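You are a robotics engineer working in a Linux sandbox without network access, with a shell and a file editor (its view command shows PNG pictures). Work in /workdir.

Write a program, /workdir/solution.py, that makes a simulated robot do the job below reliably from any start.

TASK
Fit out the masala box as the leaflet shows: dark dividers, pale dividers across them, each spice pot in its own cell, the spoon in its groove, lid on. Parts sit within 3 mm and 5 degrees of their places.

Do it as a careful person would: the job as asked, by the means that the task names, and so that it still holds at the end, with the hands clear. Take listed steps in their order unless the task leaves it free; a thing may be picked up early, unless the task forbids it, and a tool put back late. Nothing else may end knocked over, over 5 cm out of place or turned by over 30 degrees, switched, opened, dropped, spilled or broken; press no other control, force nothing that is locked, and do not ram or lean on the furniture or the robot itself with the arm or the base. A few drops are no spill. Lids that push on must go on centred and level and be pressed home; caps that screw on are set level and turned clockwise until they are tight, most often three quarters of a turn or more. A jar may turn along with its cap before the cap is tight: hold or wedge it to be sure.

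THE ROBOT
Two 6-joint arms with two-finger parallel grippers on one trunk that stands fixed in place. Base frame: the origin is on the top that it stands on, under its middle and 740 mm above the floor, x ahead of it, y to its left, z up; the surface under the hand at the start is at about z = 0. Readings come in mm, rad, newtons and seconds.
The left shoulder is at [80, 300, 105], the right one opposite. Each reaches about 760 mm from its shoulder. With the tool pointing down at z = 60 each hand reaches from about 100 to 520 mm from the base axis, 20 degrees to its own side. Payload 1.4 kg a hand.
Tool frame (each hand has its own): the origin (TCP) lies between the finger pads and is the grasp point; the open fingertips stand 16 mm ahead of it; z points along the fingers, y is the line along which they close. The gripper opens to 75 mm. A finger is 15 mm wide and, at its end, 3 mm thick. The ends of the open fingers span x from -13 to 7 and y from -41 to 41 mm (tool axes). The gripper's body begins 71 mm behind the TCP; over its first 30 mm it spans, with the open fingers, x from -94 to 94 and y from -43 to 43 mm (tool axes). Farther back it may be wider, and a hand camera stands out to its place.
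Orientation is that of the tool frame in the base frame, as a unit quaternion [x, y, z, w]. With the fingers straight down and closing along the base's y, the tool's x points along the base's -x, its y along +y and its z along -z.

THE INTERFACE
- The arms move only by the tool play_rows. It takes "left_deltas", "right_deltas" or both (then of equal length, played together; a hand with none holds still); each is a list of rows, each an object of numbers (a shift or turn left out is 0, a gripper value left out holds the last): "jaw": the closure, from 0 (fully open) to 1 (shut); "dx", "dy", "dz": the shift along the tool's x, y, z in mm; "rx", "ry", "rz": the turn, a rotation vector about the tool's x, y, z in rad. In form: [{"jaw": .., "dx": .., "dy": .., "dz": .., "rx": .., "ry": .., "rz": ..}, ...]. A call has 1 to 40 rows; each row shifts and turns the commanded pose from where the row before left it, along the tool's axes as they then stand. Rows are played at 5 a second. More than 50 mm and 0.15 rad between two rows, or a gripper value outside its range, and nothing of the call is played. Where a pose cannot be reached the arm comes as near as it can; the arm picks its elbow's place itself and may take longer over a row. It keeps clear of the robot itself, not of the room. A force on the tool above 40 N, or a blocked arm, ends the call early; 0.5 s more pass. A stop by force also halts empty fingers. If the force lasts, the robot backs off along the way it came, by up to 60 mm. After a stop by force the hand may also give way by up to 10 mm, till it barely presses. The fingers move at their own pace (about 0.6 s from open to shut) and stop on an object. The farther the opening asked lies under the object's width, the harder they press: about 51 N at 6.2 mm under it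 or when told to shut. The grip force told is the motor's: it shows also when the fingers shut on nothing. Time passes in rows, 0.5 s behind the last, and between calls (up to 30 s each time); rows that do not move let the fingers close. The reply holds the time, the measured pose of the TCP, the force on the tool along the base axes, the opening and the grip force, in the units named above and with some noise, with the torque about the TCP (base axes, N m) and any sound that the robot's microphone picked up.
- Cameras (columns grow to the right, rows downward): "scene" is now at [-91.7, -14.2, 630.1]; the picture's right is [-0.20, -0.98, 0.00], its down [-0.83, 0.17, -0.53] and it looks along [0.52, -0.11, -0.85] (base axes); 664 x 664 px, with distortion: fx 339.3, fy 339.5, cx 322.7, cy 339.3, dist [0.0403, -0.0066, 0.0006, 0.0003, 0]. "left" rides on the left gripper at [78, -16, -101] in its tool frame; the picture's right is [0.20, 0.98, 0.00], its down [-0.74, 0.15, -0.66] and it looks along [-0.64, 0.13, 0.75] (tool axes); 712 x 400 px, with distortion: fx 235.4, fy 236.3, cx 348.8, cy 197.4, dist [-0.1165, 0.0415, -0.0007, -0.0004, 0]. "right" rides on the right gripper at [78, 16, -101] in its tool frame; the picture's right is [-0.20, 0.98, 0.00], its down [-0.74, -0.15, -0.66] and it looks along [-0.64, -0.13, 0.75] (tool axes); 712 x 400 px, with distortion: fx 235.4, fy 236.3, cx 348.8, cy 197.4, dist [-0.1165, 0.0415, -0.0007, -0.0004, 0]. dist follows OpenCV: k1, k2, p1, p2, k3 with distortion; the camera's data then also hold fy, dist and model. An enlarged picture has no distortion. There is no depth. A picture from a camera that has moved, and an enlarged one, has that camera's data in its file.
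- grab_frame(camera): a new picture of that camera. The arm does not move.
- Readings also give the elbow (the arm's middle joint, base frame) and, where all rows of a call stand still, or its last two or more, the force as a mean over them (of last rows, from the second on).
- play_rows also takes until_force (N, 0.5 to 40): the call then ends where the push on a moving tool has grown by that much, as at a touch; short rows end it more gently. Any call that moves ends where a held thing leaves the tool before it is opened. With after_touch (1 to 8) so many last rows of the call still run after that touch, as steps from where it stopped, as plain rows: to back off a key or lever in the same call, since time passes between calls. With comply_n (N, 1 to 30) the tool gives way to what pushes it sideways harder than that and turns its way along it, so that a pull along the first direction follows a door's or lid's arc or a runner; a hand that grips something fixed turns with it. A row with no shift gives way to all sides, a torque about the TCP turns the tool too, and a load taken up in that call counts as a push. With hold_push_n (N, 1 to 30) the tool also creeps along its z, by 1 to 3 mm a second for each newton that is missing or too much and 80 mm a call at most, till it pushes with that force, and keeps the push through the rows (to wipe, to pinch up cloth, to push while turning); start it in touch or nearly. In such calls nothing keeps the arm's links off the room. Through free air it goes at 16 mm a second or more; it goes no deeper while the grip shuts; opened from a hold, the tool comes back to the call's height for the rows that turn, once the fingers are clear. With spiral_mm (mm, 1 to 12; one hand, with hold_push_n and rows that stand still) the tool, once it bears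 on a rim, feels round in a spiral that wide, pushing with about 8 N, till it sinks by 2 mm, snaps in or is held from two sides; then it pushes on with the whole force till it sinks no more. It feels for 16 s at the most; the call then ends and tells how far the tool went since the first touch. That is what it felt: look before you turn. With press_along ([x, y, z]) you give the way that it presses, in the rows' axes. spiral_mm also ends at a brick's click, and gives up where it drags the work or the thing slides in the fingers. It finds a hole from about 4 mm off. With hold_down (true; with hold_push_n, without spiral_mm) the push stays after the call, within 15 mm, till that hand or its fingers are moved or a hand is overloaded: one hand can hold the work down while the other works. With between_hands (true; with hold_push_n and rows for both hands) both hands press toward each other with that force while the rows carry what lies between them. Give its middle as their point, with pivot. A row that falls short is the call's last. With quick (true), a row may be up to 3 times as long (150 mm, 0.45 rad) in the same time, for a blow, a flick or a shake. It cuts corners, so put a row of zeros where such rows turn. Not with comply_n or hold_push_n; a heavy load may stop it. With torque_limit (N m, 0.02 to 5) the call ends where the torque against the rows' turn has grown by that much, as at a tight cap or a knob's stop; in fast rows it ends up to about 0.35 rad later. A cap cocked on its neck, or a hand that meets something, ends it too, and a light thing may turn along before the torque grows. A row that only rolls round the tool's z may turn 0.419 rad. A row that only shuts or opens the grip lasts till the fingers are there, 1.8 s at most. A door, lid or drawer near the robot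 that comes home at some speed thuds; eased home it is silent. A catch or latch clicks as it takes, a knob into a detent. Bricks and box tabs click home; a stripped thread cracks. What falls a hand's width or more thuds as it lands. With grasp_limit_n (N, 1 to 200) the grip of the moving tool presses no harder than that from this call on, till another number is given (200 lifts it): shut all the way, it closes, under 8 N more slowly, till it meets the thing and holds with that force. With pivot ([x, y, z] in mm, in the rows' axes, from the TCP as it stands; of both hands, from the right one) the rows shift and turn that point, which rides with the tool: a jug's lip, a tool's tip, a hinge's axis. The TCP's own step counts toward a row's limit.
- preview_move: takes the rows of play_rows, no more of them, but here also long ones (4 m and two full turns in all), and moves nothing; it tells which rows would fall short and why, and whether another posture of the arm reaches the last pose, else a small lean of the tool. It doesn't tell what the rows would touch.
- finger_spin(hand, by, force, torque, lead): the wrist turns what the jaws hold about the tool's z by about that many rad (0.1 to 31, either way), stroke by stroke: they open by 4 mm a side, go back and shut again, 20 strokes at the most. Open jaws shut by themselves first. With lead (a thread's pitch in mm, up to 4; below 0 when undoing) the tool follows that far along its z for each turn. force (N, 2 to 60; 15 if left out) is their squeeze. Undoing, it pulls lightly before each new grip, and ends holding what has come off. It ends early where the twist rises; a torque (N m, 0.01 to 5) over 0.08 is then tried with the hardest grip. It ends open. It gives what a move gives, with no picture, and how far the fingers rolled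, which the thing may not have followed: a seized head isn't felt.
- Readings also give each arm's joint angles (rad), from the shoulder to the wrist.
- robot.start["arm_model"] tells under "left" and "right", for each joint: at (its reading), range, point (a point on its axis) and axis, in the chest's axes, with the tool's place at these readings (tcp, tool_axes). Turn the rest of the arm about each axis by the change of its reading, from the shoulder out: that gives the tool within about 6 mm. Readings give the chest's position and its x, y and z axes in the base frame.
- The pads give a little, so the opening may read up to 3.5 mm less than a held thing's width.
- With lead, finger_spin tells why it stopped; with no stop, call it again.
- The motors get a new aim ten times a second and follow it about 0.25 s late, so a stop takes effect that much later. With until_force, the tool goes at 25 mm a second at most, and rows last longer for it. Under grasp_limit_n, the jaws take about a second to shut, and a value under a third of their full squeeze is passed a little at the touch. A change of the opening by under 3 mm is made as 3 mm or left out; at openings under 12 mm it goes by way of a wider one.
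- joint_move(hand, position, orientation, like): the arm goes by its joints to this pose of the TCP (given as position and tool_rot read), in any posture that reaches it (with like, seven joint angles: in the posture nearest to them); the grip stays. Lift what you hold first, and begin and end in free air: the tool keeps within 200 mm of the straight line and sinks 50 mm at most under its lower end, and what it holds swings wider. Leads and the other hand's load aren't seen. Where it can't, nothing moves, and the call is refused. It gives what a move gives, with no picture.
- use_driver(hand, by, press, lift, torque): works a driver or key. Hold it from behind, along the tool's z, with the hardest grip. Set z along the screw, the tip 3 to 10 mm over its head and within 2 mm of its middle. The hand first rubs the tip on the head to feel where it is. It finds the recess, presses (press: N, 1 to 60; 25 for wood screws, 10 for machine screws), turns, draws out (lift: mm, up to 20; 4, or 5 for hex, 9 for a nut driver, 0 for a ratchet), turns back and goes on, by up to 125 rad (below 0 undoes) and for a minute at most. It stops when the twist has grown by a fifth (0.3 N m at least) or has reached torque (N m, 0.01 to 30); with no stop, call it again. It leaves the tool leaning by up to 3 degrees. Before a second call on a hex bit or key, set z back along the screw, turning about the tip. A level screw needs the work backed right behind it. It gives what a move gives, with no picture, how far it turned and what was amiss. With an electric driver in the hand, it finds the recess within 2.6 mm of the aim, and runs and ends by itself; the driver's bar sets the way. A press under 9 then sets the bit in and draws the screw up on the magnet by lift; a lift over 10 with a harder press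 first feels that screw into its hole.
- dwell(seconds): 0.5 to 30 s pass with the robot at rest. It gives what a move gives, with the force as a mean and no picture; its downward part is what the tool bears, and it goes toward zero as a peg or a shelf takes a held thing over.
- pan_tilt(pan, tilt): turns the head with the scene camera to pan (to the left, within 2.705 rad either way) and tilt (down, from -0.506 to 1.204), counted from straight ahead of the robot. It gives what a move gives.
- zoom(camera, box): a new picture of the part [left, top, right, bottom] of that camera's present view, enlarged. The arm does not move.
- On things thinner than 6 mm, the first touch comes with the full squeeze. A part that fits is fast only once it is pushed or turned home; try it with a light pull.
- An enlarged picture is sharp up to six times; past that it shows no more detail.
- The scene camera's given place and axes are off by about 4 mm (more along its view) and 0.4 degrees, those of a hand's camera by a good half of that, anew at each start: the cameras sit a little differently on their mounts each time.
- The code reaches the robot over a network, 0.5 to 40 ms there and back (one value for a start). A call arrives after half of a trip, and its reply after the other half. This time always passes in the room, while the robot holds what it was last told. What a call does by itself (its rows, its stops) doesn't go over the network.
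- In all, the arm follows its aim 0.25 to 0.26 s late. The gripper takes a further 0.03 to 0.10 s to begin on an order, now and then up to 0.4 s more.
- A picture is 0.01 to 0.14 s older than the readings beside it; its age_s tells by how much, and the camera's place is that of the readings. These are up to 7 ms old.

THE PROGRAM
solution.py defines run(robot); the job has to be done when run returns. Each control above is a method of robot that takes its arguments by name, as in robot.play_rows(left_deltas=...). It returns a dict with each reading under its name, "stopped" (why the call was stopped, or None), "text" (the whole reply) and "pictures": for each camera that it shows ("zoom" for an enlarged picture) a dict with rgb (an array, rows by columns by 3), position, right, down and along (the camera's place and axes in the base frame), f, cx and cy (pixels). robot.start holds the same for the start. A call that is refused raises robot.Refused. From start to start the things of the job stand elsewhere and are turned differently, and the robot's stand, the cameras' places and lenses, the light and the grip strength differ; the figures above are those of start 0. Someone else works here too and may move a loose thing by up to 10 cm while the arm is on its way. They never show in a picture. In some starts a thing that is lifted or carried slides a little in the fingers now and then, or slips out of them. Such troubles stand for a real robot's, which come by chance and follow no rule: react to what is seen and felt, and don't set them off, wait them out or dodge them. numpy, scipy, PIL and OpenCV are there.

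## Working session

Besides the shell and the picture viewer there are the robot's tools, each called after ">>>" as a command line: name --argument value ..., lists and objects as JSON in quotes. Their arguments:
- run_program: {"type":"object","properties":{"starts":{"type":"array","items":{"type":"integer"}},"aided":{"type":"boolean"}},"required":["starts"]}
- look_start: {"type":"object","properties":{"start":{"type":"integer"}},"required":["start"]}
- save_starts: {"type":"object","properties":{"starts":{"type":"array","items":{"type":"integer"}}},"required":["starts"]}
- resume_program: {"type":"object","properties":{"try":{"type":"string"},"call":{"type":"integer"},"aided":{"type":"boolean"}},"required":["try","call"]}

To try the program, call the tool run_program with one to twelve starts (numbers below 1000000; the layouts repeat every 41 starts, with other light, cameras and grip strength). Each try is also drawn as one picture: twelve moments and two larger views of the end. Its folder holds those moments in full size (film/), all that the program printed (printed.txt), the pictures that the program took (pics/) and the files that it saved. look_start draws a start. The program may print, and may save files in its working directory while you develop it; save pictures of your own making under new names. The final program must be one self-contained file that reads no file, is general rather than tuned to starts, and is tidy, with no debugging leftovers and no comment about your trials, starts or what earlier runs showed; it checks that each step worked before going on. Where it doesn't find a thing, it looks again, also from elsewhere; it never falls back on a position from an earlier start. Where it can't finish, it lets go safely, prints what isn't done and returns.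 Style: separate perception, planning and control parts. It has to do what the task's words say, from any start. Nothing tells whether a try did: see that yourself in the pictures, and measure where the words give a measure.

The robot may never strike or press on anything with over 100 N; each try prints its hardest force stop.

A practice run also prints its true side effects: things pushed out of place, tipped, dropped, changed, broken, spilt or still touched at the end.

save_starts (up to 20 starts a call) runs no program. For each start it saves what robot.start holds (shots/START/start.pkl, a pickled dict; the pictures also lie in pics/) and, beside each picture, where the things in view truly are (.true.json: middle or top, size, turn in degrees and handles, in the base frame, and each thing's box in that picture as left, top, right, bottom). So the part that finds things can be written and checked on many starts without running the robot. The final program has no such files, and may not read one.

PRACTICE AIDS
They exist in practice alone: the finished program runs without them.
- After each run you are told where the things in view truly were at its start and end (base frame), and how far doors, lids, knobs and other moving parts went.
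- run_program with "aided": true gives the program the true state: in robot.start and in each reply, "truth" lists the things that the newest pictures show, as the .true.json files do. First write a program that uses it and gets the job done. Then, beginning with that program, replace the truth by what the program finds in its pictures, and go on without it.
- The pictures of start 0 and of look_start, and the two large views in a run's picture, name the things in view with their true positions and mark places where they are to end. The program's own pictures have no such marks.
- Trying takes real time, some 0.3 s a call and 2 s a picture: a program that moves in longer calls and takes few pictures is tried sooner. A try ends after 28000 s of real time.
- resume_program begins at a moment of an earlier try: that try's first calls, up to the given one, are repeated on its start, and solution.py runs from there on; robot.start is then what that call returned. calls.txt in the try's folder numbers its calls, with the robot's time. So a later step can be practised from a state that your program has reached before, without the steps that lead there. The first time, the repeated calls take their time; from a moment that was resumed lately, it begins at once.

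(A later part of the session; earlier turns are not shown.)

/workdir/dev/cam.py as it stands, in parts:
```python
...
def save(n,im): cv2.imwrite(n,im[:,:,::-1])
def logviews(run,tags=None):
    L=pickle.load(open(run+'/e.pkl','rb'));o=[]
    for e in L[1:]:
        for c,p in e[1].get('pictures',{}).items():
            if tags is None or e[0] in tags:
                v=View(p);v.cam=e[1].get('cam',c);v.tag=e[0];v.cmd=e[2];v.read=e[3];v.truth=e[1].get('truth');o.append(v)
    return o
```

>>> run_program --starts '[0,2,4,12,15,17,25,28,29,35,37,39]' --aided true

```text
start 0: the program ran to its end; ended at 6 s after 11 calls; force stops 0; side effects: none; picture: runs/009_start0/film.png
truly, at the start (base frame, mm): wooden masala box middle [369.0, -158.0, 17.0], turned -91.0 degrees; dark divider middle [441.0, 98.0, 19.0], turned 9.0 degrees; pale divider middle [450.0, 43.0, 19.0], turned 9.0 degrees; dark divider middle [446.0, 70.0, 19.0], turned 9.0 degrees; pale divider middle [455.0, 15.0, 19.0], turned 9.0 degrees; yellow turmeric pot middle [104.0, -153.0, 21.0], turned 123.0 degrees; red chilli pot middle [203.0, 40.0, 21.0], turned -93.0 degrees; green cardamom pot middle [149.0, -452.0, 21.0], turned 129.0 degrees; black mustard pot middle [619.0, 171.0, 21.0], turned 142.0 degrees; white salt pot middle [305.0, 198.0, 21.0], turned 161.0 degrees; brown cumin pot middle [205.0, -313.0, 21.0], turned 161.0 degrees; orange mace pot middle [343.0, 339.0, 21.0], turned 31.0 degrees; pink rose petal pot middle [86.0, 122.0, 21.0], turned 58.0 degrees; beige sesame pot middle [290.0, 99.0, 21.0], turned 94.0 degrees; little wooden spice spoon middle [193.0, -209.0, 16.0], turned -70.0 degrees; glazed masala box lid middle [427.0, -430.0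, 28.0], turned 15.0 degrees
truly, at the end (base frame, mm): wooden masala box middle [369.0, -158.0, 17.0], turned -91.0 degrees; dark divider middle [441.0, 98.0, 19.0], turned 9.0 degrees; pale divider middle [450.0, 43.0, 19.0], turned 9.0 degrees; dark divider middle [446.0, 70.0, 19.0], turned 9.0 degrees; pale divider middle [455.0, 15.0, 19.0], turned 9.0 degrees; yellow turmeric pot middle [104.0, -153.0, 21.0], turned 123.0 degrees; red chilli pot middle [203.0, 40.0, 21.0], turned -93.0 degrees; black mustard pot middle [619.0, 171.0, 21.0], turned 142.0 degrees; white salt pot middle [305.0, 198.0, 21.0], turned 161.0 degrees; brown cumin pot middle [205.0, -313.0, 21.0], turned 161.0 degrees; orange mace pot middle [343.0, 339.0, 21.0], turned 31.0 degrees; pink rose petal pot middle [86.0, 122.0, 21.0], turned 58.0 degrees; beige sesame pot middle [290.0, 99.0, 21.0], turned 94.0 degrees; little wooden spice spoon middle [193.0, -209.0, 16.0], turned -70.0 degrees; glazed masala box lid middle [427.0, -430.0, 28.0], turned 15.0 degrees; little spoon rest middle [193.0, -209.0, 6.0], turned -70.0 degrees

start 2: the program ran to its end; ended at 6 s after 11 calls; force stops 0; side effects: none; picture: runs/009_start2/film.png
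truly, at the start (base frame, mm): wooden masala box middle [387.0, 135.0, 17.0], turned -85.0 degrees; dark divider middle [348.0, 388.0, 19.0], turned 19.0 degrees; pale divider middle [366.0, 335.0, 19.0], turned 19.0 degrees; dark divider middle [357.0, 361.0, 19.0], turned 19.0 degrees; pale divider middle [375.0, 308.0, 19.0], turned 19.0 degrees; yellow turmeric pot middle [170.0, 293.0, 21.0], turned -31.0 degrees; red chilli pot middle [151.0, 491.0, 21.0], turned -130.0 degrees; green cardamom pot middle [183.0, -150.0, 21.0], turned -56.0 degrees; white salt pot middle [280.0, 585.0, 21.0], turned 166.0 degrees; brown cumin pot middle [213.0, 16.0, 21.0], turned 64.0 degrees; orange mace pot middle [97.0, 101.0, 21.0], turned 75.0 degrees; pink rose petal pot middle [583.0, 502.0, 21.0], turned -134.0 degrees; beige sesame pot middle [303.0, 484.0, 21.0], turned -87.0 degrees; little wooden spice spoon middle [199.0, 189.0, 16.0], turned -127.0 degrees; glazed masala box lid middle [473.0, -235.0, 28.0], turned -81.0 degrees; divider rest middle [361.0, 348.0, 8.0], turned -71.0 degrees
truly, at the end (base frame, mm): wooden masala box middle [387.0, 135.0, 17.0], turned -85.0 degrees; dark divider middle [348.0, 388.0, 19.0], turned 19.0 degrees; pale divider middle [366.0, 335.0, 19.0], turned 19.0 degrees; dark divider middle [357.0, 361.0, 19.0], turned 19.0 degrees; pale divider middle [375.0, 308.0, 19.0], turned 19.0 degrees; yellow turmeric pot middle [170.0, 293.0, 21.0], turned -31.0 degrees; green cardamom pot middle [183.0, -150.0, 21.0], turned -56.0 degrees; black mustard pot middle [161.0, 385.0, 21.0], turned 61.0 degrees; white salt pot middle [280.0, 585.0, 21.0], turned 166.0 degrees; brown cumin pot middle [213.0, 16.0, 21.0], turned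 64.0 degrees; orange mace pot middle [97.0, 101.0, 21.0], turned 75.0 degrees; pink rose petal pot middle [583.0, 502.0, 21.0], turned -134.0 degrees; beige sesame pot middle [303.0, 484.0, 21.0], turned -87.0 degrees; little wooden spice spoon middle [199.0, 189.0, 16.0], turned -127.0 degrees; glazed masala box lid middle [473.0, -235.0, 28.0], turned -81.0 degrees; divider rest middle [361.0, 348.0, 8.0], turned -71.0 degrees

start 4: the program ran to its end; ended at 6 s after 11 calls; force stops 0; side effects: none; picture: runs/009_start4/film.png
truly, at the start (base frame, mm): wooden masala box middle [401.0, -223.0, 17.0], turned -160.0 degrees; dark divider middle [399.0, 71.0, 19.0], turned 14.0 degrees; pale divider middle [413.0, 16.0, 19.0], turned 14.0 degrees; dark divider middle [406.0, 44.0, 19.0], turned 14.0 degrees; pale divider middle [420.0, -11.0, 19.0], turned 14.0 degrees; yellow turmeric pot middle [166.0, -436.0, 21.0], turned 91.0 degrees; red chilli pot middle [218.0, 158.0, 21.0], turned 100.0 degrees; green cardamom pot middle [258.0, -458.0, 21.0], turned 169.0 degrees; black mustard pot middle [149.0, -70.0, 21.0], turned 97.0 degrees; white salt pot middle [443.0, 307.0, 21.0], turned -35.0 degrees; brown cumin pot middle [183.0, -320.0, 21.0], turned 93.0 degrees; orange mace pot middle [160.0, 70.0, 21.0], turned 147.0 degrees; pink rose petal pot middle [307.0, 207.0, 21.0], turned -136.0 degrees; beige sesame pot middle [496.0, 151.0, 21.0], turned -10.0 degrees; little wooden spice spoon middle [213.0, -146.0, 16.0], turned -98.0 degrees; glazed masala box lid middle [491.0, -528.0, 28.0], turned -101.0 degrees
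truly, at the end (base frame, mm): wooden masala box middle [401.0, -223.0, 17.0], turned -160.0 degrees; dark divider middle [399.0, 71.0, 19.0], turned 14.0 degrees; pale divider middle [413.0, 16.0, 19.0], turned 14.0 degrees; dark divider middle [406.0, 44.0, 19.0], turned 14.0 degrees; pale divider middle [420.0, -11.0, 19.0], turned 14.0 degrees; yellow turmeric pot middle [166.0, -436.0, 21.0], turned 91.0 degrees; red chilli pot middle [218.0, 158.0, 21.0], turned 100.0 degrees; green cardamom pot middle [258.0, -458.0, 21.0], turned 169.0 degrees; black mustard pot middle [149.0, -70.0, 21.0], turned 97.0 degrees; white salt pot middle [443.0, 307.0, 21.0], turned -35.0 degrees; brown cumin pot middle [183.0, -320.0, 21.0], turned 93.0 degrees; orange mace pot middle [160.0, 70.0, 21.0], turned 147.0 degrees; pink rose petal pot middle [307.0, 207.0, 21.0], turned -136.0 degrees; beige sesame pot middle [496.0, 151.0, 21.0], turned -10.0 degrees; little wooden spice spoon middle [213.0, -146.0, 16.0], turned -98.0 degrees; glazed masala box lid middle [491.0, -528.0, 28.0], turned -101.0 degrees

start 12: the program ran to its end; ended at 6 s after 11 calls; force stops 0; side effects: none; picture: runs/009_start12/film.png
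truly, at the start (base frame, mm): wooden masala box middle [383.0, 56.0, 17.0], turned -131.0 degrees; dark divider middle [556.0, 226.0, 19.0], turned -53.0 degrees; pale divider middle [511.0, 192.0, 19.0], turned -53.0 degrees; dark divider middle [533.0, 209.0, 19.0], turned -53.0 degrees; pale divider middle [488.0, 175.0, 19.0], turned -53.0 degrees; yellow turmeric pot middle [121.0, 179.0, 21.0], turned -74.0 degrees; red chilli pot middle [764.0, 219.0, 21.0], turned -45.0 degrees; green cardamom pot middle [87.0, 71.0, 21.0], turned 146.0 degrees; black mustard pot middle [225.0, 262.0, 21.0], turned -110.0 degrees; white salt pot middle [726.0, 430.0, 21.0], turned 90.0 degrees; brown cumin pot middle [36.0, 145.0, 21.0], turned 71.0 degrees; orange mace pot middle [352.0, 356.0, 21.0], turned -88.0 degrees; pink rose petal pot middle [489.0, 382.0, 21.0], turned -137.0 degrees; beige sesame pot middle [560.0, 316.0, 21.0], turned 170.0 degrees; little wooden spice spoon middle [249.0, 143.0, 16.0], turned -137.0 degrees; glazed masala box lid middle [190.0, -127.0, 28.0], turned -50.0 degrees
truly, at the end (base frame, mm): wooden masala box middle [383.0, 56.0, 17.0], turned -131.0 degrees; dark divider middle [556.0, 226.0, 19.0], turned -53.0 degrees; pale divider middle [511.0, 192.0, 19.0], turned -53.0 degrees; dark divider middle [533.0, 209.0, 19.0], turned -53.0 degrees; pale divider middle [488.0, 175.0, 19.0], turned -53.0 degrees; yellow turmeric pot middle [121.0, 179.0, 21.0], turned -74.0 degrees; red chilli pot middle [764.0, 219.0, 21.0], turned -45.0 degrees; green cardamom pot middle [87.0, 71.0, 21.0], turned 146.0 degrees; black mustard pot middle [225.0, 262.0, 21.0], turned -110.0 degrees; white salt pot middle [726.0, 430.0, 21.0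], turned 90.0 degrees; brown cumin pot middle [36.0, 145.0, 21.0], turned 71.0 degrees; orange mace pot middle [352.0, 356.0, 21.0], turned -88.0 degrees; pink rose petal pot middle [489.0, 382.0, 21.0], turned -137.0 degrees; beige sesame pot middle [560.0, 316.0, 21.0], turned 170.0 degrees; little wooden spice spoon middle [249.0, 143.0, 16.0], turned -137.0 degrees; glazed masala box lid middle [190.0, -127.0, 28.0], turned -50.0 degrees

start 15: the program ran to its end; ended at 6 s after 11 calls; force stops 1, the hardest at 40 N; side effects: none; picture: runs/009_start15/film.png
truly, at the start (base frame, mm): wooden masala box middle [393.0, 218.0, 17.0], turned -177.0 degrees; dark divider middle [401.0, 493.0, 19.0], turned 6.0 degrees; pale divider middle [407.0, 437.0, 19.0], turned 6.0 degrees; dark divider middle [404.0, 465.0, 19.0], turned 6.0 degrees; pale divider middle [410.0, 409.0, 19.0], turned 6.0 degrees; yellow turmeric pot middle [181.0, 75.0, 21.0], turned 22.0 degrees; red chilli pot middle [312.0, 616.0, 21.0], turned 102.0 degrees; green cardamom pot middle [235.0, -142.0, 21.0], turned -73.0 degrees; black mustard pot middle [65.0, 474.0, 21.0], turned 167.0 degrees; white salt pot middle [210.0, 695.0, 21.0], turned -83.0 degrees; brown cumin pot middle [242.0, -31.0, 21.0], turned 7.0 degrees; orange mace pot middle [398.0, 608.0, 21.0], turned 152.0 degrees; pink rose petal pot middle [216.0, 402.0, 21.0], turned 100.0 degrees; beige sesame pot middle [482.0, 674.0, 21.0], turned -5.0 degrees; little wooden spice spoon middle [250.0, 208.0, 16.0], turned -77.0 degrees; glazed masala box lid middle [439.0, -105.0, 28.0], turned -173.0 degrees
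truly, at the end (base frame, mm): wooden masala box middle [393.0, 218.0, 17.0], turned -177.0 degrees; dark divider middle [401.0, 493.0, 19.0], turned 6.0 degrees; pale divider middle [407.0, 437.0, 19.0], turned 6.0 degrees; dark divider middle [404.0, 465.0, 19.0], turned 6.0 degrees; pale divider middle [410.0, 409.0, 19.0], turned 6.0 degrees; yellow turmeric pot middle [181.0, 75.0, 21.0], turned 22.0 degrees; red chilli pot middle [312.0, 616.0, 21.0], turned 102.0 degrees; green cardamom pot middle [235.0, -142.0, 21.0], turned -73.0 degrees; black mustard pot middle [65.0, 474.0, 21.0], turned 167.0 degrees; white salt pot middle [210.0, 695.0, 21.0], turned -83.0 degrees; brown cumin pot middle [242.0, -31.0, 21.0], turned 7.0 degrees; orange mace pot middle [398.0, 608.0, 21.0], turned 152.0 degrees; pink rose petal pot middle [216.0, 402.0, 21.0], turned 100.0 degrees; beige sesame pot middle [482.0, 674.0, 21.0], turned -5.0 degrees; little wooden spice spoon middle [250.0, 208.0, 16.0], turned -77.0 degrees; glazed masala box lid middle [439.0, -105.0, 28.0], turned -173.0 degrees

start 17: the program ran to its end; ended at 6 s after 11 calls; force stops 0; side effects: none; picture: runs/009_start17/film.png
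truly, at the start (base frame, mm): wooden masala box middle [324.0, -54.0, 17.0], turned -97.0 degrees; dark divider middle [315.0, 184.0, 19.0], turned -6.0 degrees; pale divider middle [309.0, 128.0, 19.0], turned -6.0 degrees; dark divider middle [312.0, 156.0, 19.0], turned -6.0 degrees; pale divider middle [306.0, 100.0, 19.0], turned -6.0 degrees; yellow turmeric pot middle [166.0, -286.0, 21.0], turned 155.0 degrees; red chilli pot middle [318.0, 266.0, 21.0], turned -86.0 degrees; green cardamom pot middle [-54.0, -305.0, 21.0], turned 124.0 degrees; black mustard pot middle [32.0, 116.0, 21.0], turned 125.0 degrees; white salt pot middle [396.0, 380.0, 21.0], turned 69.0 degrees; brown cumin pot middle [5.0, -162.0, 21.0], turned -66.0 degrees; orange mace pot middle [121.0, 128.0, 21.0], turned -172.0 degrees; pink rose petal pot middle [255.0, 419.0, 21.0], turned 97.0 degrees; beige sesame pot middle [519.0, 248.0, 21.0], turned -65.0 degrees; little wooden spice spoon middle [129.0, -64.0, 16.0], turned -129.0 degrees; glazed masala box lid middle [320.0, -305.0, 28.0], turned 0.0 degrees
truly, at the end (base frame, mm): wooden masala box middle [324.0, -54.0, 17.0], turned -97.0 degrees; dark divider middle [315.0, 184.0, 19.0], turned -6.0 degrees; pale divider middle [309.0, 128.0, 19.0], turned -6.0 degrees; dark divider middle [312.0, 156.0, 19.0], turned -6.0 degrees; pale divider middle [306.0, 100.0, 19.0], turned -6.0 degrees; yellow turmeric pot middle [166.0, -286.0, 21.0], turned 155.0 degrees; red chilli pot middle [318.0, 266.0, 21.0], turned -86.0 degrees; green cardamom pot middle [-54.0, -305.0, 21.0], turned 124.0 degrees; black mustard pot middle [32.0, 116.0, 21.0], turned 125.0 degrees; white salt pot middle [396.0, 380.0, 21.0], turned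 69.0 degrees; brown cumin pot middle [5.0, -162.0, 21.0], turned -66.0 degrees; orange mace pot middle [121.0, 128.0, 21.0], turned -172.0 degrees; pink rose petal pot middle [255.0, 419.0, 21.0], turned 97.0 degrees; beige sesame pot middle [519.0, 248.0, 21.0], turned -65.0 degrees; little wooden spice spoon middle [129.0, -64.0, 16.0], turned -129.0 degrees; glazed masala box lid middle [320.0, -305.0, 28.0], turned 0.0 degrees

start 25: the program ran to its end; ended at 5 s after 11 calls; force stops 1, the hardest at 40 N; side effects: none; picture: runs/009_start25/film.png
truly, at the start (base frame, mm): wooden masala box middle [384.0, 255.0, 17.0], turned -87.0 degrees; dark divider middle [435.0, 528.0, 19.0], turned 2.0 degrees; pale divider middle [437.0, 472.0, 19.0], turned 2.0 degrees; dark divider middle [436.0, 500.0, 19.0], turned 2.0 degrees; pale divider middle [438.0, 444.0, 19.0], turned 2.0 degrees; yellow turmeric pot middle [179.0, 118.0, 21.0], turned 59.0 degrees; red chilli pot middle [129.0, 648.0, 21.0], turned -168.0 degrees; green cardamom pot middle [246.0, 36.0, 21.0], turned 79.0 degrees; black mustard pot middle [423.0, 610.0, 21.0], turned 79.0 degrees; white salt pot middle [356.0, 684.0, 21.0], turned 8.0 degrees; brown cumin pot middle [134.0, -45.0, 21.0], turned -168.0 degrees; orange mace pot middle [69.0, 452.0, 21.0], turned 103.0 degrees; pink rose petal pot middle [496.0, 683.0, 21.0], turned -173.0 degrees; beige sesame pot middle [202.0, 371.0, 21.0], turned 82.0 degrees; little wooden spice spoon middle [199.0, 259.0, 16.0], turned -69.0 degrees; glazed masala box lid middle [430.0, 13.0, 28.0], turned 0.0 degrees
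truly, at the end (base frame, mm): wooden masala box middle [384.0, 255.0, 17.0], turned -87.0 degrees; dark divider middle [435.0, 528.0, 19.0], turned 2.0 degrees; pale divider middle [437.0, 472.0, 19.0], turned 2.0 degrees; dark divider middle [436.0, 500.0, 19.0], turned 2.0 degrees; pale divider middle [438.0, 444.0, 19.0], turned 2.0 degrees; yellow turmeric pot middle [179.0, 118.0, 21.0], turned 59.0 degrees; red chilli pot middle [129.0, 648.0, 21.0], turned -168.0 degrees; green cardamom pot middle [246.0, 36.0, 21.0], turned 79.0 degrees; black mustard pot middle [423.0, 610.0, 21.0], turned 79.0 degrees; white salt pot middle [356.0, 684.0, 21.0], turned 8.0 degrees; brown cumin pot middle [134.0, -45.0, 21.0], turned -168.0 degrees; orange mace pot middle [69.0, 452.0, 21.0], turned 103.0 degrees; pink rose petal pot middle [496.0, 683.0, 21.0], turned -173.0 degrees; beige sesame pot middle [202.0, 371.0, 21.0], turned 82.0 degrees; little wooden spice spoon middle [199.0, 259.0, 16.0], turned -69.0 degrees; glazed masala box lid middle [430.0, 13.0, 28.0], turned 0.0 degrees

start 28: the program ran to its end; ended at 6 s after 11 calls; force stops 0; side effects: none; picture: runs/009_start28/film.png
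truly, at the start (base frame, mm): wooden masala box middle [391.0, -174.0, 17.0], turned -156.0 degrees; dark divider middle [374.0, 97.0, 19.0], turned -1.0 degrees; pale divider middle [373.0, 41.0, 19.0], turned -1.0 degrees; dark divider middle [373.0, 69.0, 19.0], turned -1.0 degrees; pale divider middle [372.0, 13.0, 19.0], turned -1.0 degrees; yellow turmeric pot middle [140.0, -453.0, 21.0], turned 129.0 degrees; red chilli pot middle [213.0, 139.0, 21.0], turned 97.0 degrees; green cardamom pot middle [168.0, -272.0, 21.0], turned -79.0 degrees; black mustard pot middle [131.0, 139.0, 21.0], turned -168.0 degrees; white salt pot middle [341.0, 165.0, 21.0], turned -105.0 degrees; brown cumin pot middle [149.0, -146.0, 21.0], turned 118.0 degrees; orange mace pot middle [118.0, -17.0, 21.0], turned 27.0 degrees; pink rose petal pot middle [429.0, 179.0, 21.0], turned -179.0 degrees; beige sesame pot middle [406.0, 291.0, 21.0], turned 64.0 degrees; little wooden spice spoon middle [217.0, -142.0, 16.0], turned -91.0 degrees; glazed masala box lid middle [452.0, -461.0, 28.0], turned -178.0 degrees
truly, at the end (base frame, mm): wooden masala box middle [391.0, -174.0, 17.0], turned -156.0 degrees; dark divider middle [374.0, 97.0, 19.0], turned -1.0 degrees; pale divider middle [373.0, 41.0, 19.0], turned -1.0 degrees; dark divider middle [373.0, 69.0, 19.0], turned -1.0 degrees; pale divider middle [372.0, 13.0, 19.0], turned -1.0 degrees; red chilli pot middle [213.0, 139.0, 21.0], turned 97.0 degrees; green cardamom pot middle [168.0, -272.0, 21.0], turned -79.0 degrees; black mustard pot middle [131.0, 139.0, 21.0], turned -168.0 degrees; white salt pot middle [341.0, 165.0, 21.0], turned -105.0 degrees; brown cumin pot middle [149.0, -146.0, 21.0],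 turned 118.0 degrees; orange mace pot middle [118.0, -17.0, 21.0], turned 27.0 degrees; pink rose petal pot middle [429.0, 179.0, 21.0], turned -179.0 degrees; beige sesame pot middle [406.0, 291.0, 21.0], turned 64.0 degrees; little wooden spice spoon middle [217.0, -142.0, 16.0], turned -91.0 degrees; glazed masala box lid middle [452.0, -461.0, 28.0], turned -178.0 degrees

start 29: the program ran to its end; ended at 6 s after 11 calls; force stops 1, the hardest at 40 N; side effects: none; picture: runs/009_start29/film.png
truly, at the start (base frame, mm): wooden masala box middle [407.0, 269.0, 17.0], turned -90.0 degrees; dark divider middle [338.0, 492.0, 19.0], turned -7.0 degrees; pale divider middle [331.0, 436.0, 19.0], turned -7.0 degrees; dark divider middle [335.0, 464.0, 19.0], turned -7.0 degrees; pale divider middle [328.0, 408.0, 19.0], turned -7.0 degrees; yellow turmeric pot middle [256.0, 112.0, 21.0], turned 93.0 degrees; red chilli pot middle [133.0, 437.0, 21.0], turned 33.0 degrees; green cardamom pot middle [148.0, -105.0, 21.0], turned 49.0 degrees; black mustard pot middle [175.0, 531.0, 21.0], turned -13.0 degrees; white salt pot middle [604.0, 555.0, 21.0], turned -76.0 degrees; brown cumin pot middle [111.0, 118.0, 21.0], turned 23.0 degrees; orange mace pot middle [302.0, 577.0, 21.0], turned 110.0 degrees; pink rose petal pot middle [253.0, 672.0, 21.0], turned -89.0 degrees; beige sesame pot middle [361.0, 688.0, 21.0], turned -2.0 degrees; little wooden spice spoon middle [209.0, 235.0, 16.0], turned -128.0 degrees; glazed masala box lid middle [410.0, 18.0, 28.0], turned 4.0 degrees
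truly, at the end (base frame, mm): wooden masala box middle [407.0, 269.0, 17.0], turned -90.0 degrees; dark divider middle [338.0, 492.0, 19.0], turned -7.0 degrees; pale divider middle [331.0, 436.0, 19.0], turned -7.0 degrees; dark divider middle [335.0, 464.0, 19.0], turned -7.0 degrees; pale divider middle [328.0, 408.0, 19.0], turned -7.0 degrees; yellow turmeric pot middle [256.0, 112.0, 21.0], turned 93.0 degrees; red chilli pot middle [133.0, 437.0, 21.0], turned 33.0 degrees; green cardamom pot middle [148.0, -105.0, 21.0], turned 49.0 degrees; black mustard pot middle [175.0, 531.0, 21.0], turned -13.0 degrees; white salt pot middle [604.0, 555.0, 21.0], turned -76.0 degrees; brown cumin pot middle [111.0, 118.0, 21.0], turned 23.0 degrees; orange mace pot middle [302.0, 577.0, 21.0], turned 110.0 degrees; pink rose petal pot middle [253.0, 672.0, 21.0], turned -89.0 degrees; beige sesame pot middle [361.0, 688.0, 21.0], turned -2.0 degrees; little wooden spice spoon middle [209.0, 235.0, 16.0], turned -128.0 degrees; glazed masala box lid middle [410.0, 18.0, 28.0], turned 4.0 degrees

start 35: the program ran to its end; ended at 6 s after 11 calls; force stops 0; side effects: none; picture: runs/009_start35/film.png
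truly, at the start (base frame, mm): wooden masala box middle [381.0, 62.0, 17.0], turned 180.0 degrees; dark divider middle [421.0, 301.0, 19.0], turned -2.0 degrees; pale divider middle [419.0, 245.0, 19.0], turned -2.0 degrees; dark divider middle [420.0, 273.0, 19.0], turned -2.0 degrees; pale divider middle [418.0, 217.0, 19.0], turned -2.0 degrees; yellow turmeric pot middle [255.0, -144.0, 21.0], turned -9.0 degrees; red chilli pot middle [162.0, 456.0, 21.0], turned 10.0 degrees; green cardamom pot middle [172.0, -227.0, 21.0], turned -21.0 degrees; black mustard pot middle [154.0, 167.0, 21.0], turned 29.0 degrees; white salt pot middle [529.0, 361.0, 21.0], turned 120.0 degrees; brown cumin pot middle [115.0, -55.0, 21.0], turned -90.0 degrees; orange mace pot middle [274.0, 377.0, 21.0], turned -93.0 degrees; pink rose petal pot middle [467.0, 450.0, 21.0], turned 129.0 degrees; beige sesame pot middle [219.0, 264.0, 21.0], turned -121.0 degrees; little wooden spice spoon middle [233.0, 114.0, 16.0], turned -81.0 degrees; glazed masala box lid middle [407.0, -244.0, 28.0], turned 0.0 degrees
truly, at the end (base frame, mm): wooden masala box middle [381.0, 62.0, 17.0], turned 180.0 degrees; dark divider middle [421.0, 301.0, 19.0], turned -2.0 degrees; pale divider middle [419.0, 245.0, 19.0], turned -2.0 degrees; dark divider middle [420.0, 273.0, 19.0], turned -2.0 degrees; pale divider middle [418.0, 217.0, 19.0], turned -2.0 degrees; yellow turmeric pot middle [255.0, -144.0, 21.0], turned -9.0 degrees; red chilli pot middle [162.0, 456.0, 21.0], turned 10.0 degrees; green cardamom pot middle [172.0, -227.0, 21.0], turned -21.0 degrees; black mustard pot middle [154.0, 167.0, 21.0], turned 29.0 degrees; white salt pot middle [529.0, 361.0, 21.0], turned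 120.0 degrees; brown cumin pot middle [115.0, -55.0, 21.0], turned -90.0 degrees; orange mace pot middle [274.0, 377.0, 21.0], turned -93.0 degrees; pink rose petal pot middle [467.0, 450.0, 21.0], turned 129.0 degrees; beige sesame pot middle [219.0, 264.0, 21.0], turned -121.0 degrees; little wooden spice spoon middle [233.0, 114.0, 16.0], turned -81.0 degrees; glazed masala box lid middle [407.0, -244.0, 28.0], turned 0.0 degrees

start 37: the program ran to its end; ended at 6 s after 11 calls; force stops 0; side effects: none; picture: runs/009_start37/film.png
truly, at the start (base frame, mm): wooden masala box middle [441.0, 44.0, 17.0], turned -1.0 degrees; dark divider middle [408.0, 297.0, 19.0], turned 24.0 degrees; pale divider middle [430.0, 246.0, 19.0], turned 24.0 degrees; dark divider middle [419.0, 271.0, 19.0], turned 24.0 degrees; pale divider middle [441.0, 220.0, 19.0], turned 24.0 degrees; yellow turmeric pot middle [145.0, -35.0, 21.0], turned -103.0 degrees; red chilli pot middle [229.0, 232.0, 21.0], turned -101.0 degrees; green cardamom pot middle [217.0, -114.0, 21.0], turned -6.0 degrees; black mustard pot middle [296.0, -35.0, 21.0], turned 5.0 degrees; white salt pot middle [392.0, 386.0, 21.0], turned -172.0 degrees; brown cumin pot middle [182.0, -218.0, 21.0], turned -160.0 degrees; orange mace pot middle [161.0, 420.0, 21.0], turned -101.0 degrees; pink rose petal pot middle [607.0, 359.0, 21.0], turned -155.0 degrees; beige sesame pot middle [461.0, 518.0, 21.0], turned 78.0 degrees; little wooden spice spoon middle [282.0, 125.0, 16.0], turned -80.0 degrees; glazed masala box lid middle [399.0, -236.0, 28.0], turned -2.0 degrees
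truly, at the end (base frame, mm): wooden masala box middle [441.0, 44.0, 17.0], turned -1.0 degrees; dark divider middle [408.0, 297.0, 19.0], turned 24.0 degrees; pale divider middle [430.0, 246.0, 19.0], turned 24.0 degrees; dark divider middle [419.0, 271.0, 19.0], turned 24.0 degrees; pale divider middle [441.0, 220.0, 19.0], turned 24.0 degrees; yellow turmeric pot middle [145.0, -35.0, 21.0], turned -103.0 degrees; red chilli pot middle [229.0, 232.0, 21.0], turned -101.0 degrees; green cardamom pot middle [217.0, -114.0, 21.0], turned -6.0 degrees; black mustard pot middle [296.0, -35.0, 21.0], turned 5.0 degrees; white salt pot middle [392.0, 386.0, 21.0], turned -172.0 degrees; brown cumin pot middle [182.0, -218.0, 21.0], turned -160.0 degrees; orange mace pot middle [161.0, 420.0, 21.0], turned -101.0 degrees; pink rose petal pot middle [607.0, 359.0, 21.0], turned -155.0 degrees; beige sesame pot middle [461.0, 518.0, 21.0], turned 78.0 degrees; little wooden spice spoon middle [282.0, 125.0, 16.0], turned -80.0 degrees; glazed masala box lid middle [399.0, -236.0, 28.0], turned -2.0 degrees

start 39: the program ran to its end; ended at 6 s after 11 calls; force stops 0; side effects: none; picture: runs/009_start39/film.png
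truly, at the start (base frame, mm): wooden masala box middle [373.0, -26.0, 17.0], turned -93.0 degrees; dark divider middle [417.0, 210.0, 19.0], turned 26.0 degrees; pale divider middle [441.0, 159.0, 19.0], turned 26.0 degrees; dark divider middle [429.0, 185.0, 19.0], turned 26.0 degrees; pale divider middle [453.0, 134.0, 19.0], turned 26.0 degrees; yellow turmeric pot middle [168.0, -200.0, 21.0], turned 177.0 degrees; red chilli pot middle [280.0, 129.0, 21.0], turned 19.0 degrees; black mustard pot middle [360.0, 357.0, 21.0], turned 77.0 degrees; white salt pot middle [270.0, 239.0, 21.0], turned 151.0 degrees; brown cumin pot middle [373.0, -196.0, 21.0], turned 26.0 degrees; orange mace pot middle [153.0, -5.0, 21.0], turned 6.0 degrees; pink rose petal pot middle [275.0, 339.0, 21.0], turned 89.0 degrees; beige sesame pot middle [599.0, 280.0, 21.0], turned 33.0 degrees; little wooden spice spoon middle [218.0, -64.0, 16.0], turned -94.0 degrees; glazed masala box lid middle [385.0, -414.0, 28.0], turned -120.0 degrees; divider rest middle [435.0, 172.0, 8.0], turned -64.0 degrees
truly, at the end (base frame, mm): wooden masala box middle [373.0, -26.0, 17.0], turned -93.0 degrees; dark divider middle [417.0, 210.0, 19.0], turned 26.0 degrees; pale divider middle [441.0, 159.0, 19.0], turned 26.0 degrees; dark divider middle [429.0, 185.0, 19.0], turned 26.0 degrees; pale divider middle [453.0, 134.0, 19.0], turned 26.0 degrees; yellow turmeric pot middle [168.0, -200.0, 21.0], turned 177.0 degrees; red chilli pot middle [280.0, 129.0, 21.0], turned 19.0 degrees; green cardamom pot middle [170.0, -362.0, 21.0], turned -78.0 degrees; black mustard pot middle [360.0, 357.0, 21.0], turned 77.0 degrees; white salt pot middle [270.0, 239.0, 21.0], turned 151.0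 degrees; brown cumin pot middle [373.0, -196.0, 21.0], turned 26.0 degrees; orange mace pot middle [153.0, -5.0, 21.0], turned 6.0 degrees; pink rose petal pot middle [275.0, 339.0, 21.0], turned 89.0 degrees; beige sesame pot middle [599.0, 280.0, 21.0], turned 33.0 degrees; little wooden spice spoon middle [218.0, -64.0, 16.0], turned -94.0 degrees; glazed masala box lid middle [385.0, -414.0, 28.0], turned -120.0 degrees
```

```bash
cd /workdir/dev; cat > v1.py <<'E'
from cam import *
S=[0,2,4,12,15,17,25,28,29,35,37,39]
a=[logviews(f'../runs/009_start{s}',['leaf'])[0].rgb for s in S]
a=[cv2.resize(x,(480,480),interpolation=cv2.INTER_AREA) for x in a]
save('a.png',np.vstack([np.hstack(a[i:i+4]) for i in(0,4,8)]))
a=[logviews(f'../runs/009_start{s}',['full'])[0].rgb for s in S]
a=[cv2.resize(x,(480,480),interpolation=cv2.INTER_AREA) for x in a]
save('b.png',np.vstack([np.hstack(a[i:i+4]) for i in(0,4,8)]))
for s in(15,25,29):
    L=pickle.load(open(f'../runs/009_start{s}/e.pkl','rb'))
    print(L[0][1]['left_position'],L[0][1]['left_tool_rot'],L[0][1]['left_joint angles'])
    for e in L:
        if e[0]=='rows': print(e[1]['text'][:700])
E
python3 v1.py
```

```text
[187.5, 630.6, 111.7] [-0.003, 1.0, 0.011, -0.002] [-1.086, 0.372, 0.0, 1.436, 1.314, 1.585, -1.082]
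clock: 5.3
left_position: [202.5, 575.9, 258.0]
left_tool_rot: [-0.507, 0.835, 0.113, 0.184]
left_ft_force: [0.1, -0.4, -0.6]
left_ft_torque: [0.03, 0.08, -0.01]
left_opening: 75.0
left_grasp_force: 0.1
left_joint angles: [-1.094, 0.04, 0.0, 1.25, 1.417, 1.573, -0.002]
left_elbow: [73.9, 326.9, 369.0]
right_position: [339.7, -408.5, 273.0]
right_tool_rot: [0.157, 0.95, 0.086, 0.255]
right_ft_force: [1.7, 4.0, -4.6]
right_ft_torque: [-0.23, 0.05, -0.12]
right_opening: 75.0
right_grasp_force: 0.1
right_joint angles: [-0.536, 0.014, 0.0, 1.239, 1.454, 1.23, -0.134]
right_elbow: [79.9, -312.1, 369.0]
left joints allow a turn about the tool's z of: [2.094, -2.094]
right joints allow a turn about 
[189.2, 628.0, 108.5] [-0.001, 1.0, 0.005, 0.003] [-1.086, 0.37, 0.0, 1.449, 1.309, 1.571, -1.084]
clock: 5.2
left_position: [203.2, 575.1, 259.0]
left_tool_rot: [-0.505, 0.836, 0.11, 0.186]
left_ft_force: [0.2, 0.0, 0.1]
left_ft_torque: [-0.01, 0.01, -0.04]
left_opening: 74.9
left_grasp_force: 0.1
left_joint angles: [-1.094, 0.04, 0.0, 1.243, 1.422, 1.564, -0.005]
left_elbow: [74.1, 326.9, 369.0]
right_position: [337.0, -408.5, 271.5]
right_tool_rot: [0.156, 0.952, 0.083, 0.249]
right_ft_force: [-0.4, 0.8, 0.5]
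right_ft_torque: [0.09, -0.03, 0.12]
right_opening: 74.9
right_grasp_force: 0.0
right_joint angles: [-0.536, 0.01, 0.0, 1.244, 1.461, 1.239, -0.14]
right_elbow: [80.0, -312.0, 369.0]
left joints allow a turn about the tool's z of: [2.094, -2.094]
right joints allow a turn about th
[398.7, 296.2, 122.8] [0.0, 1.0, -0.003, -0.006] [0.007, 0.449, 0.0, 1.285, 1.421, 1.566, 0.007]
clock: 5.4
left_position: [284.0, 515.3, 259.7]
left_tool_rot: [-0.364, 0.906, 0.082, 0.2]
left_ft_force: [-0.7, -2.0, -2.9]
left_ft_torque: [0.0, -0.01, 0.06]
left_opening: 75.2
left_grasp_force: 0.1
left_joint angles: [-0.764, 0.044, 0.0, 1.237, 1.424, 1.573, -0.002]
left_elbow: [83.0, 321.9, 369.0]
right_position: [338.7, -417.8, 270.7]
right_tool_rot: [0.165, 0.952, 0.068, 0.25]
right_ft_force: [0.9, 3.5, -2.1]
right_ft_torque: [0.1, -0.05, 0.15]
right_opening: 75.2
right_grasp_force: 0.0
right_joint angles: [-0.546, 0.021, 0.0, 1.237, 1.449, 1.267, -0.134]
right_elbow: [80.9, -313.0, 368.9]
left joints allow a turn about the tool's z of: [2.094, -2.094]
right joints allow a turn about t
```

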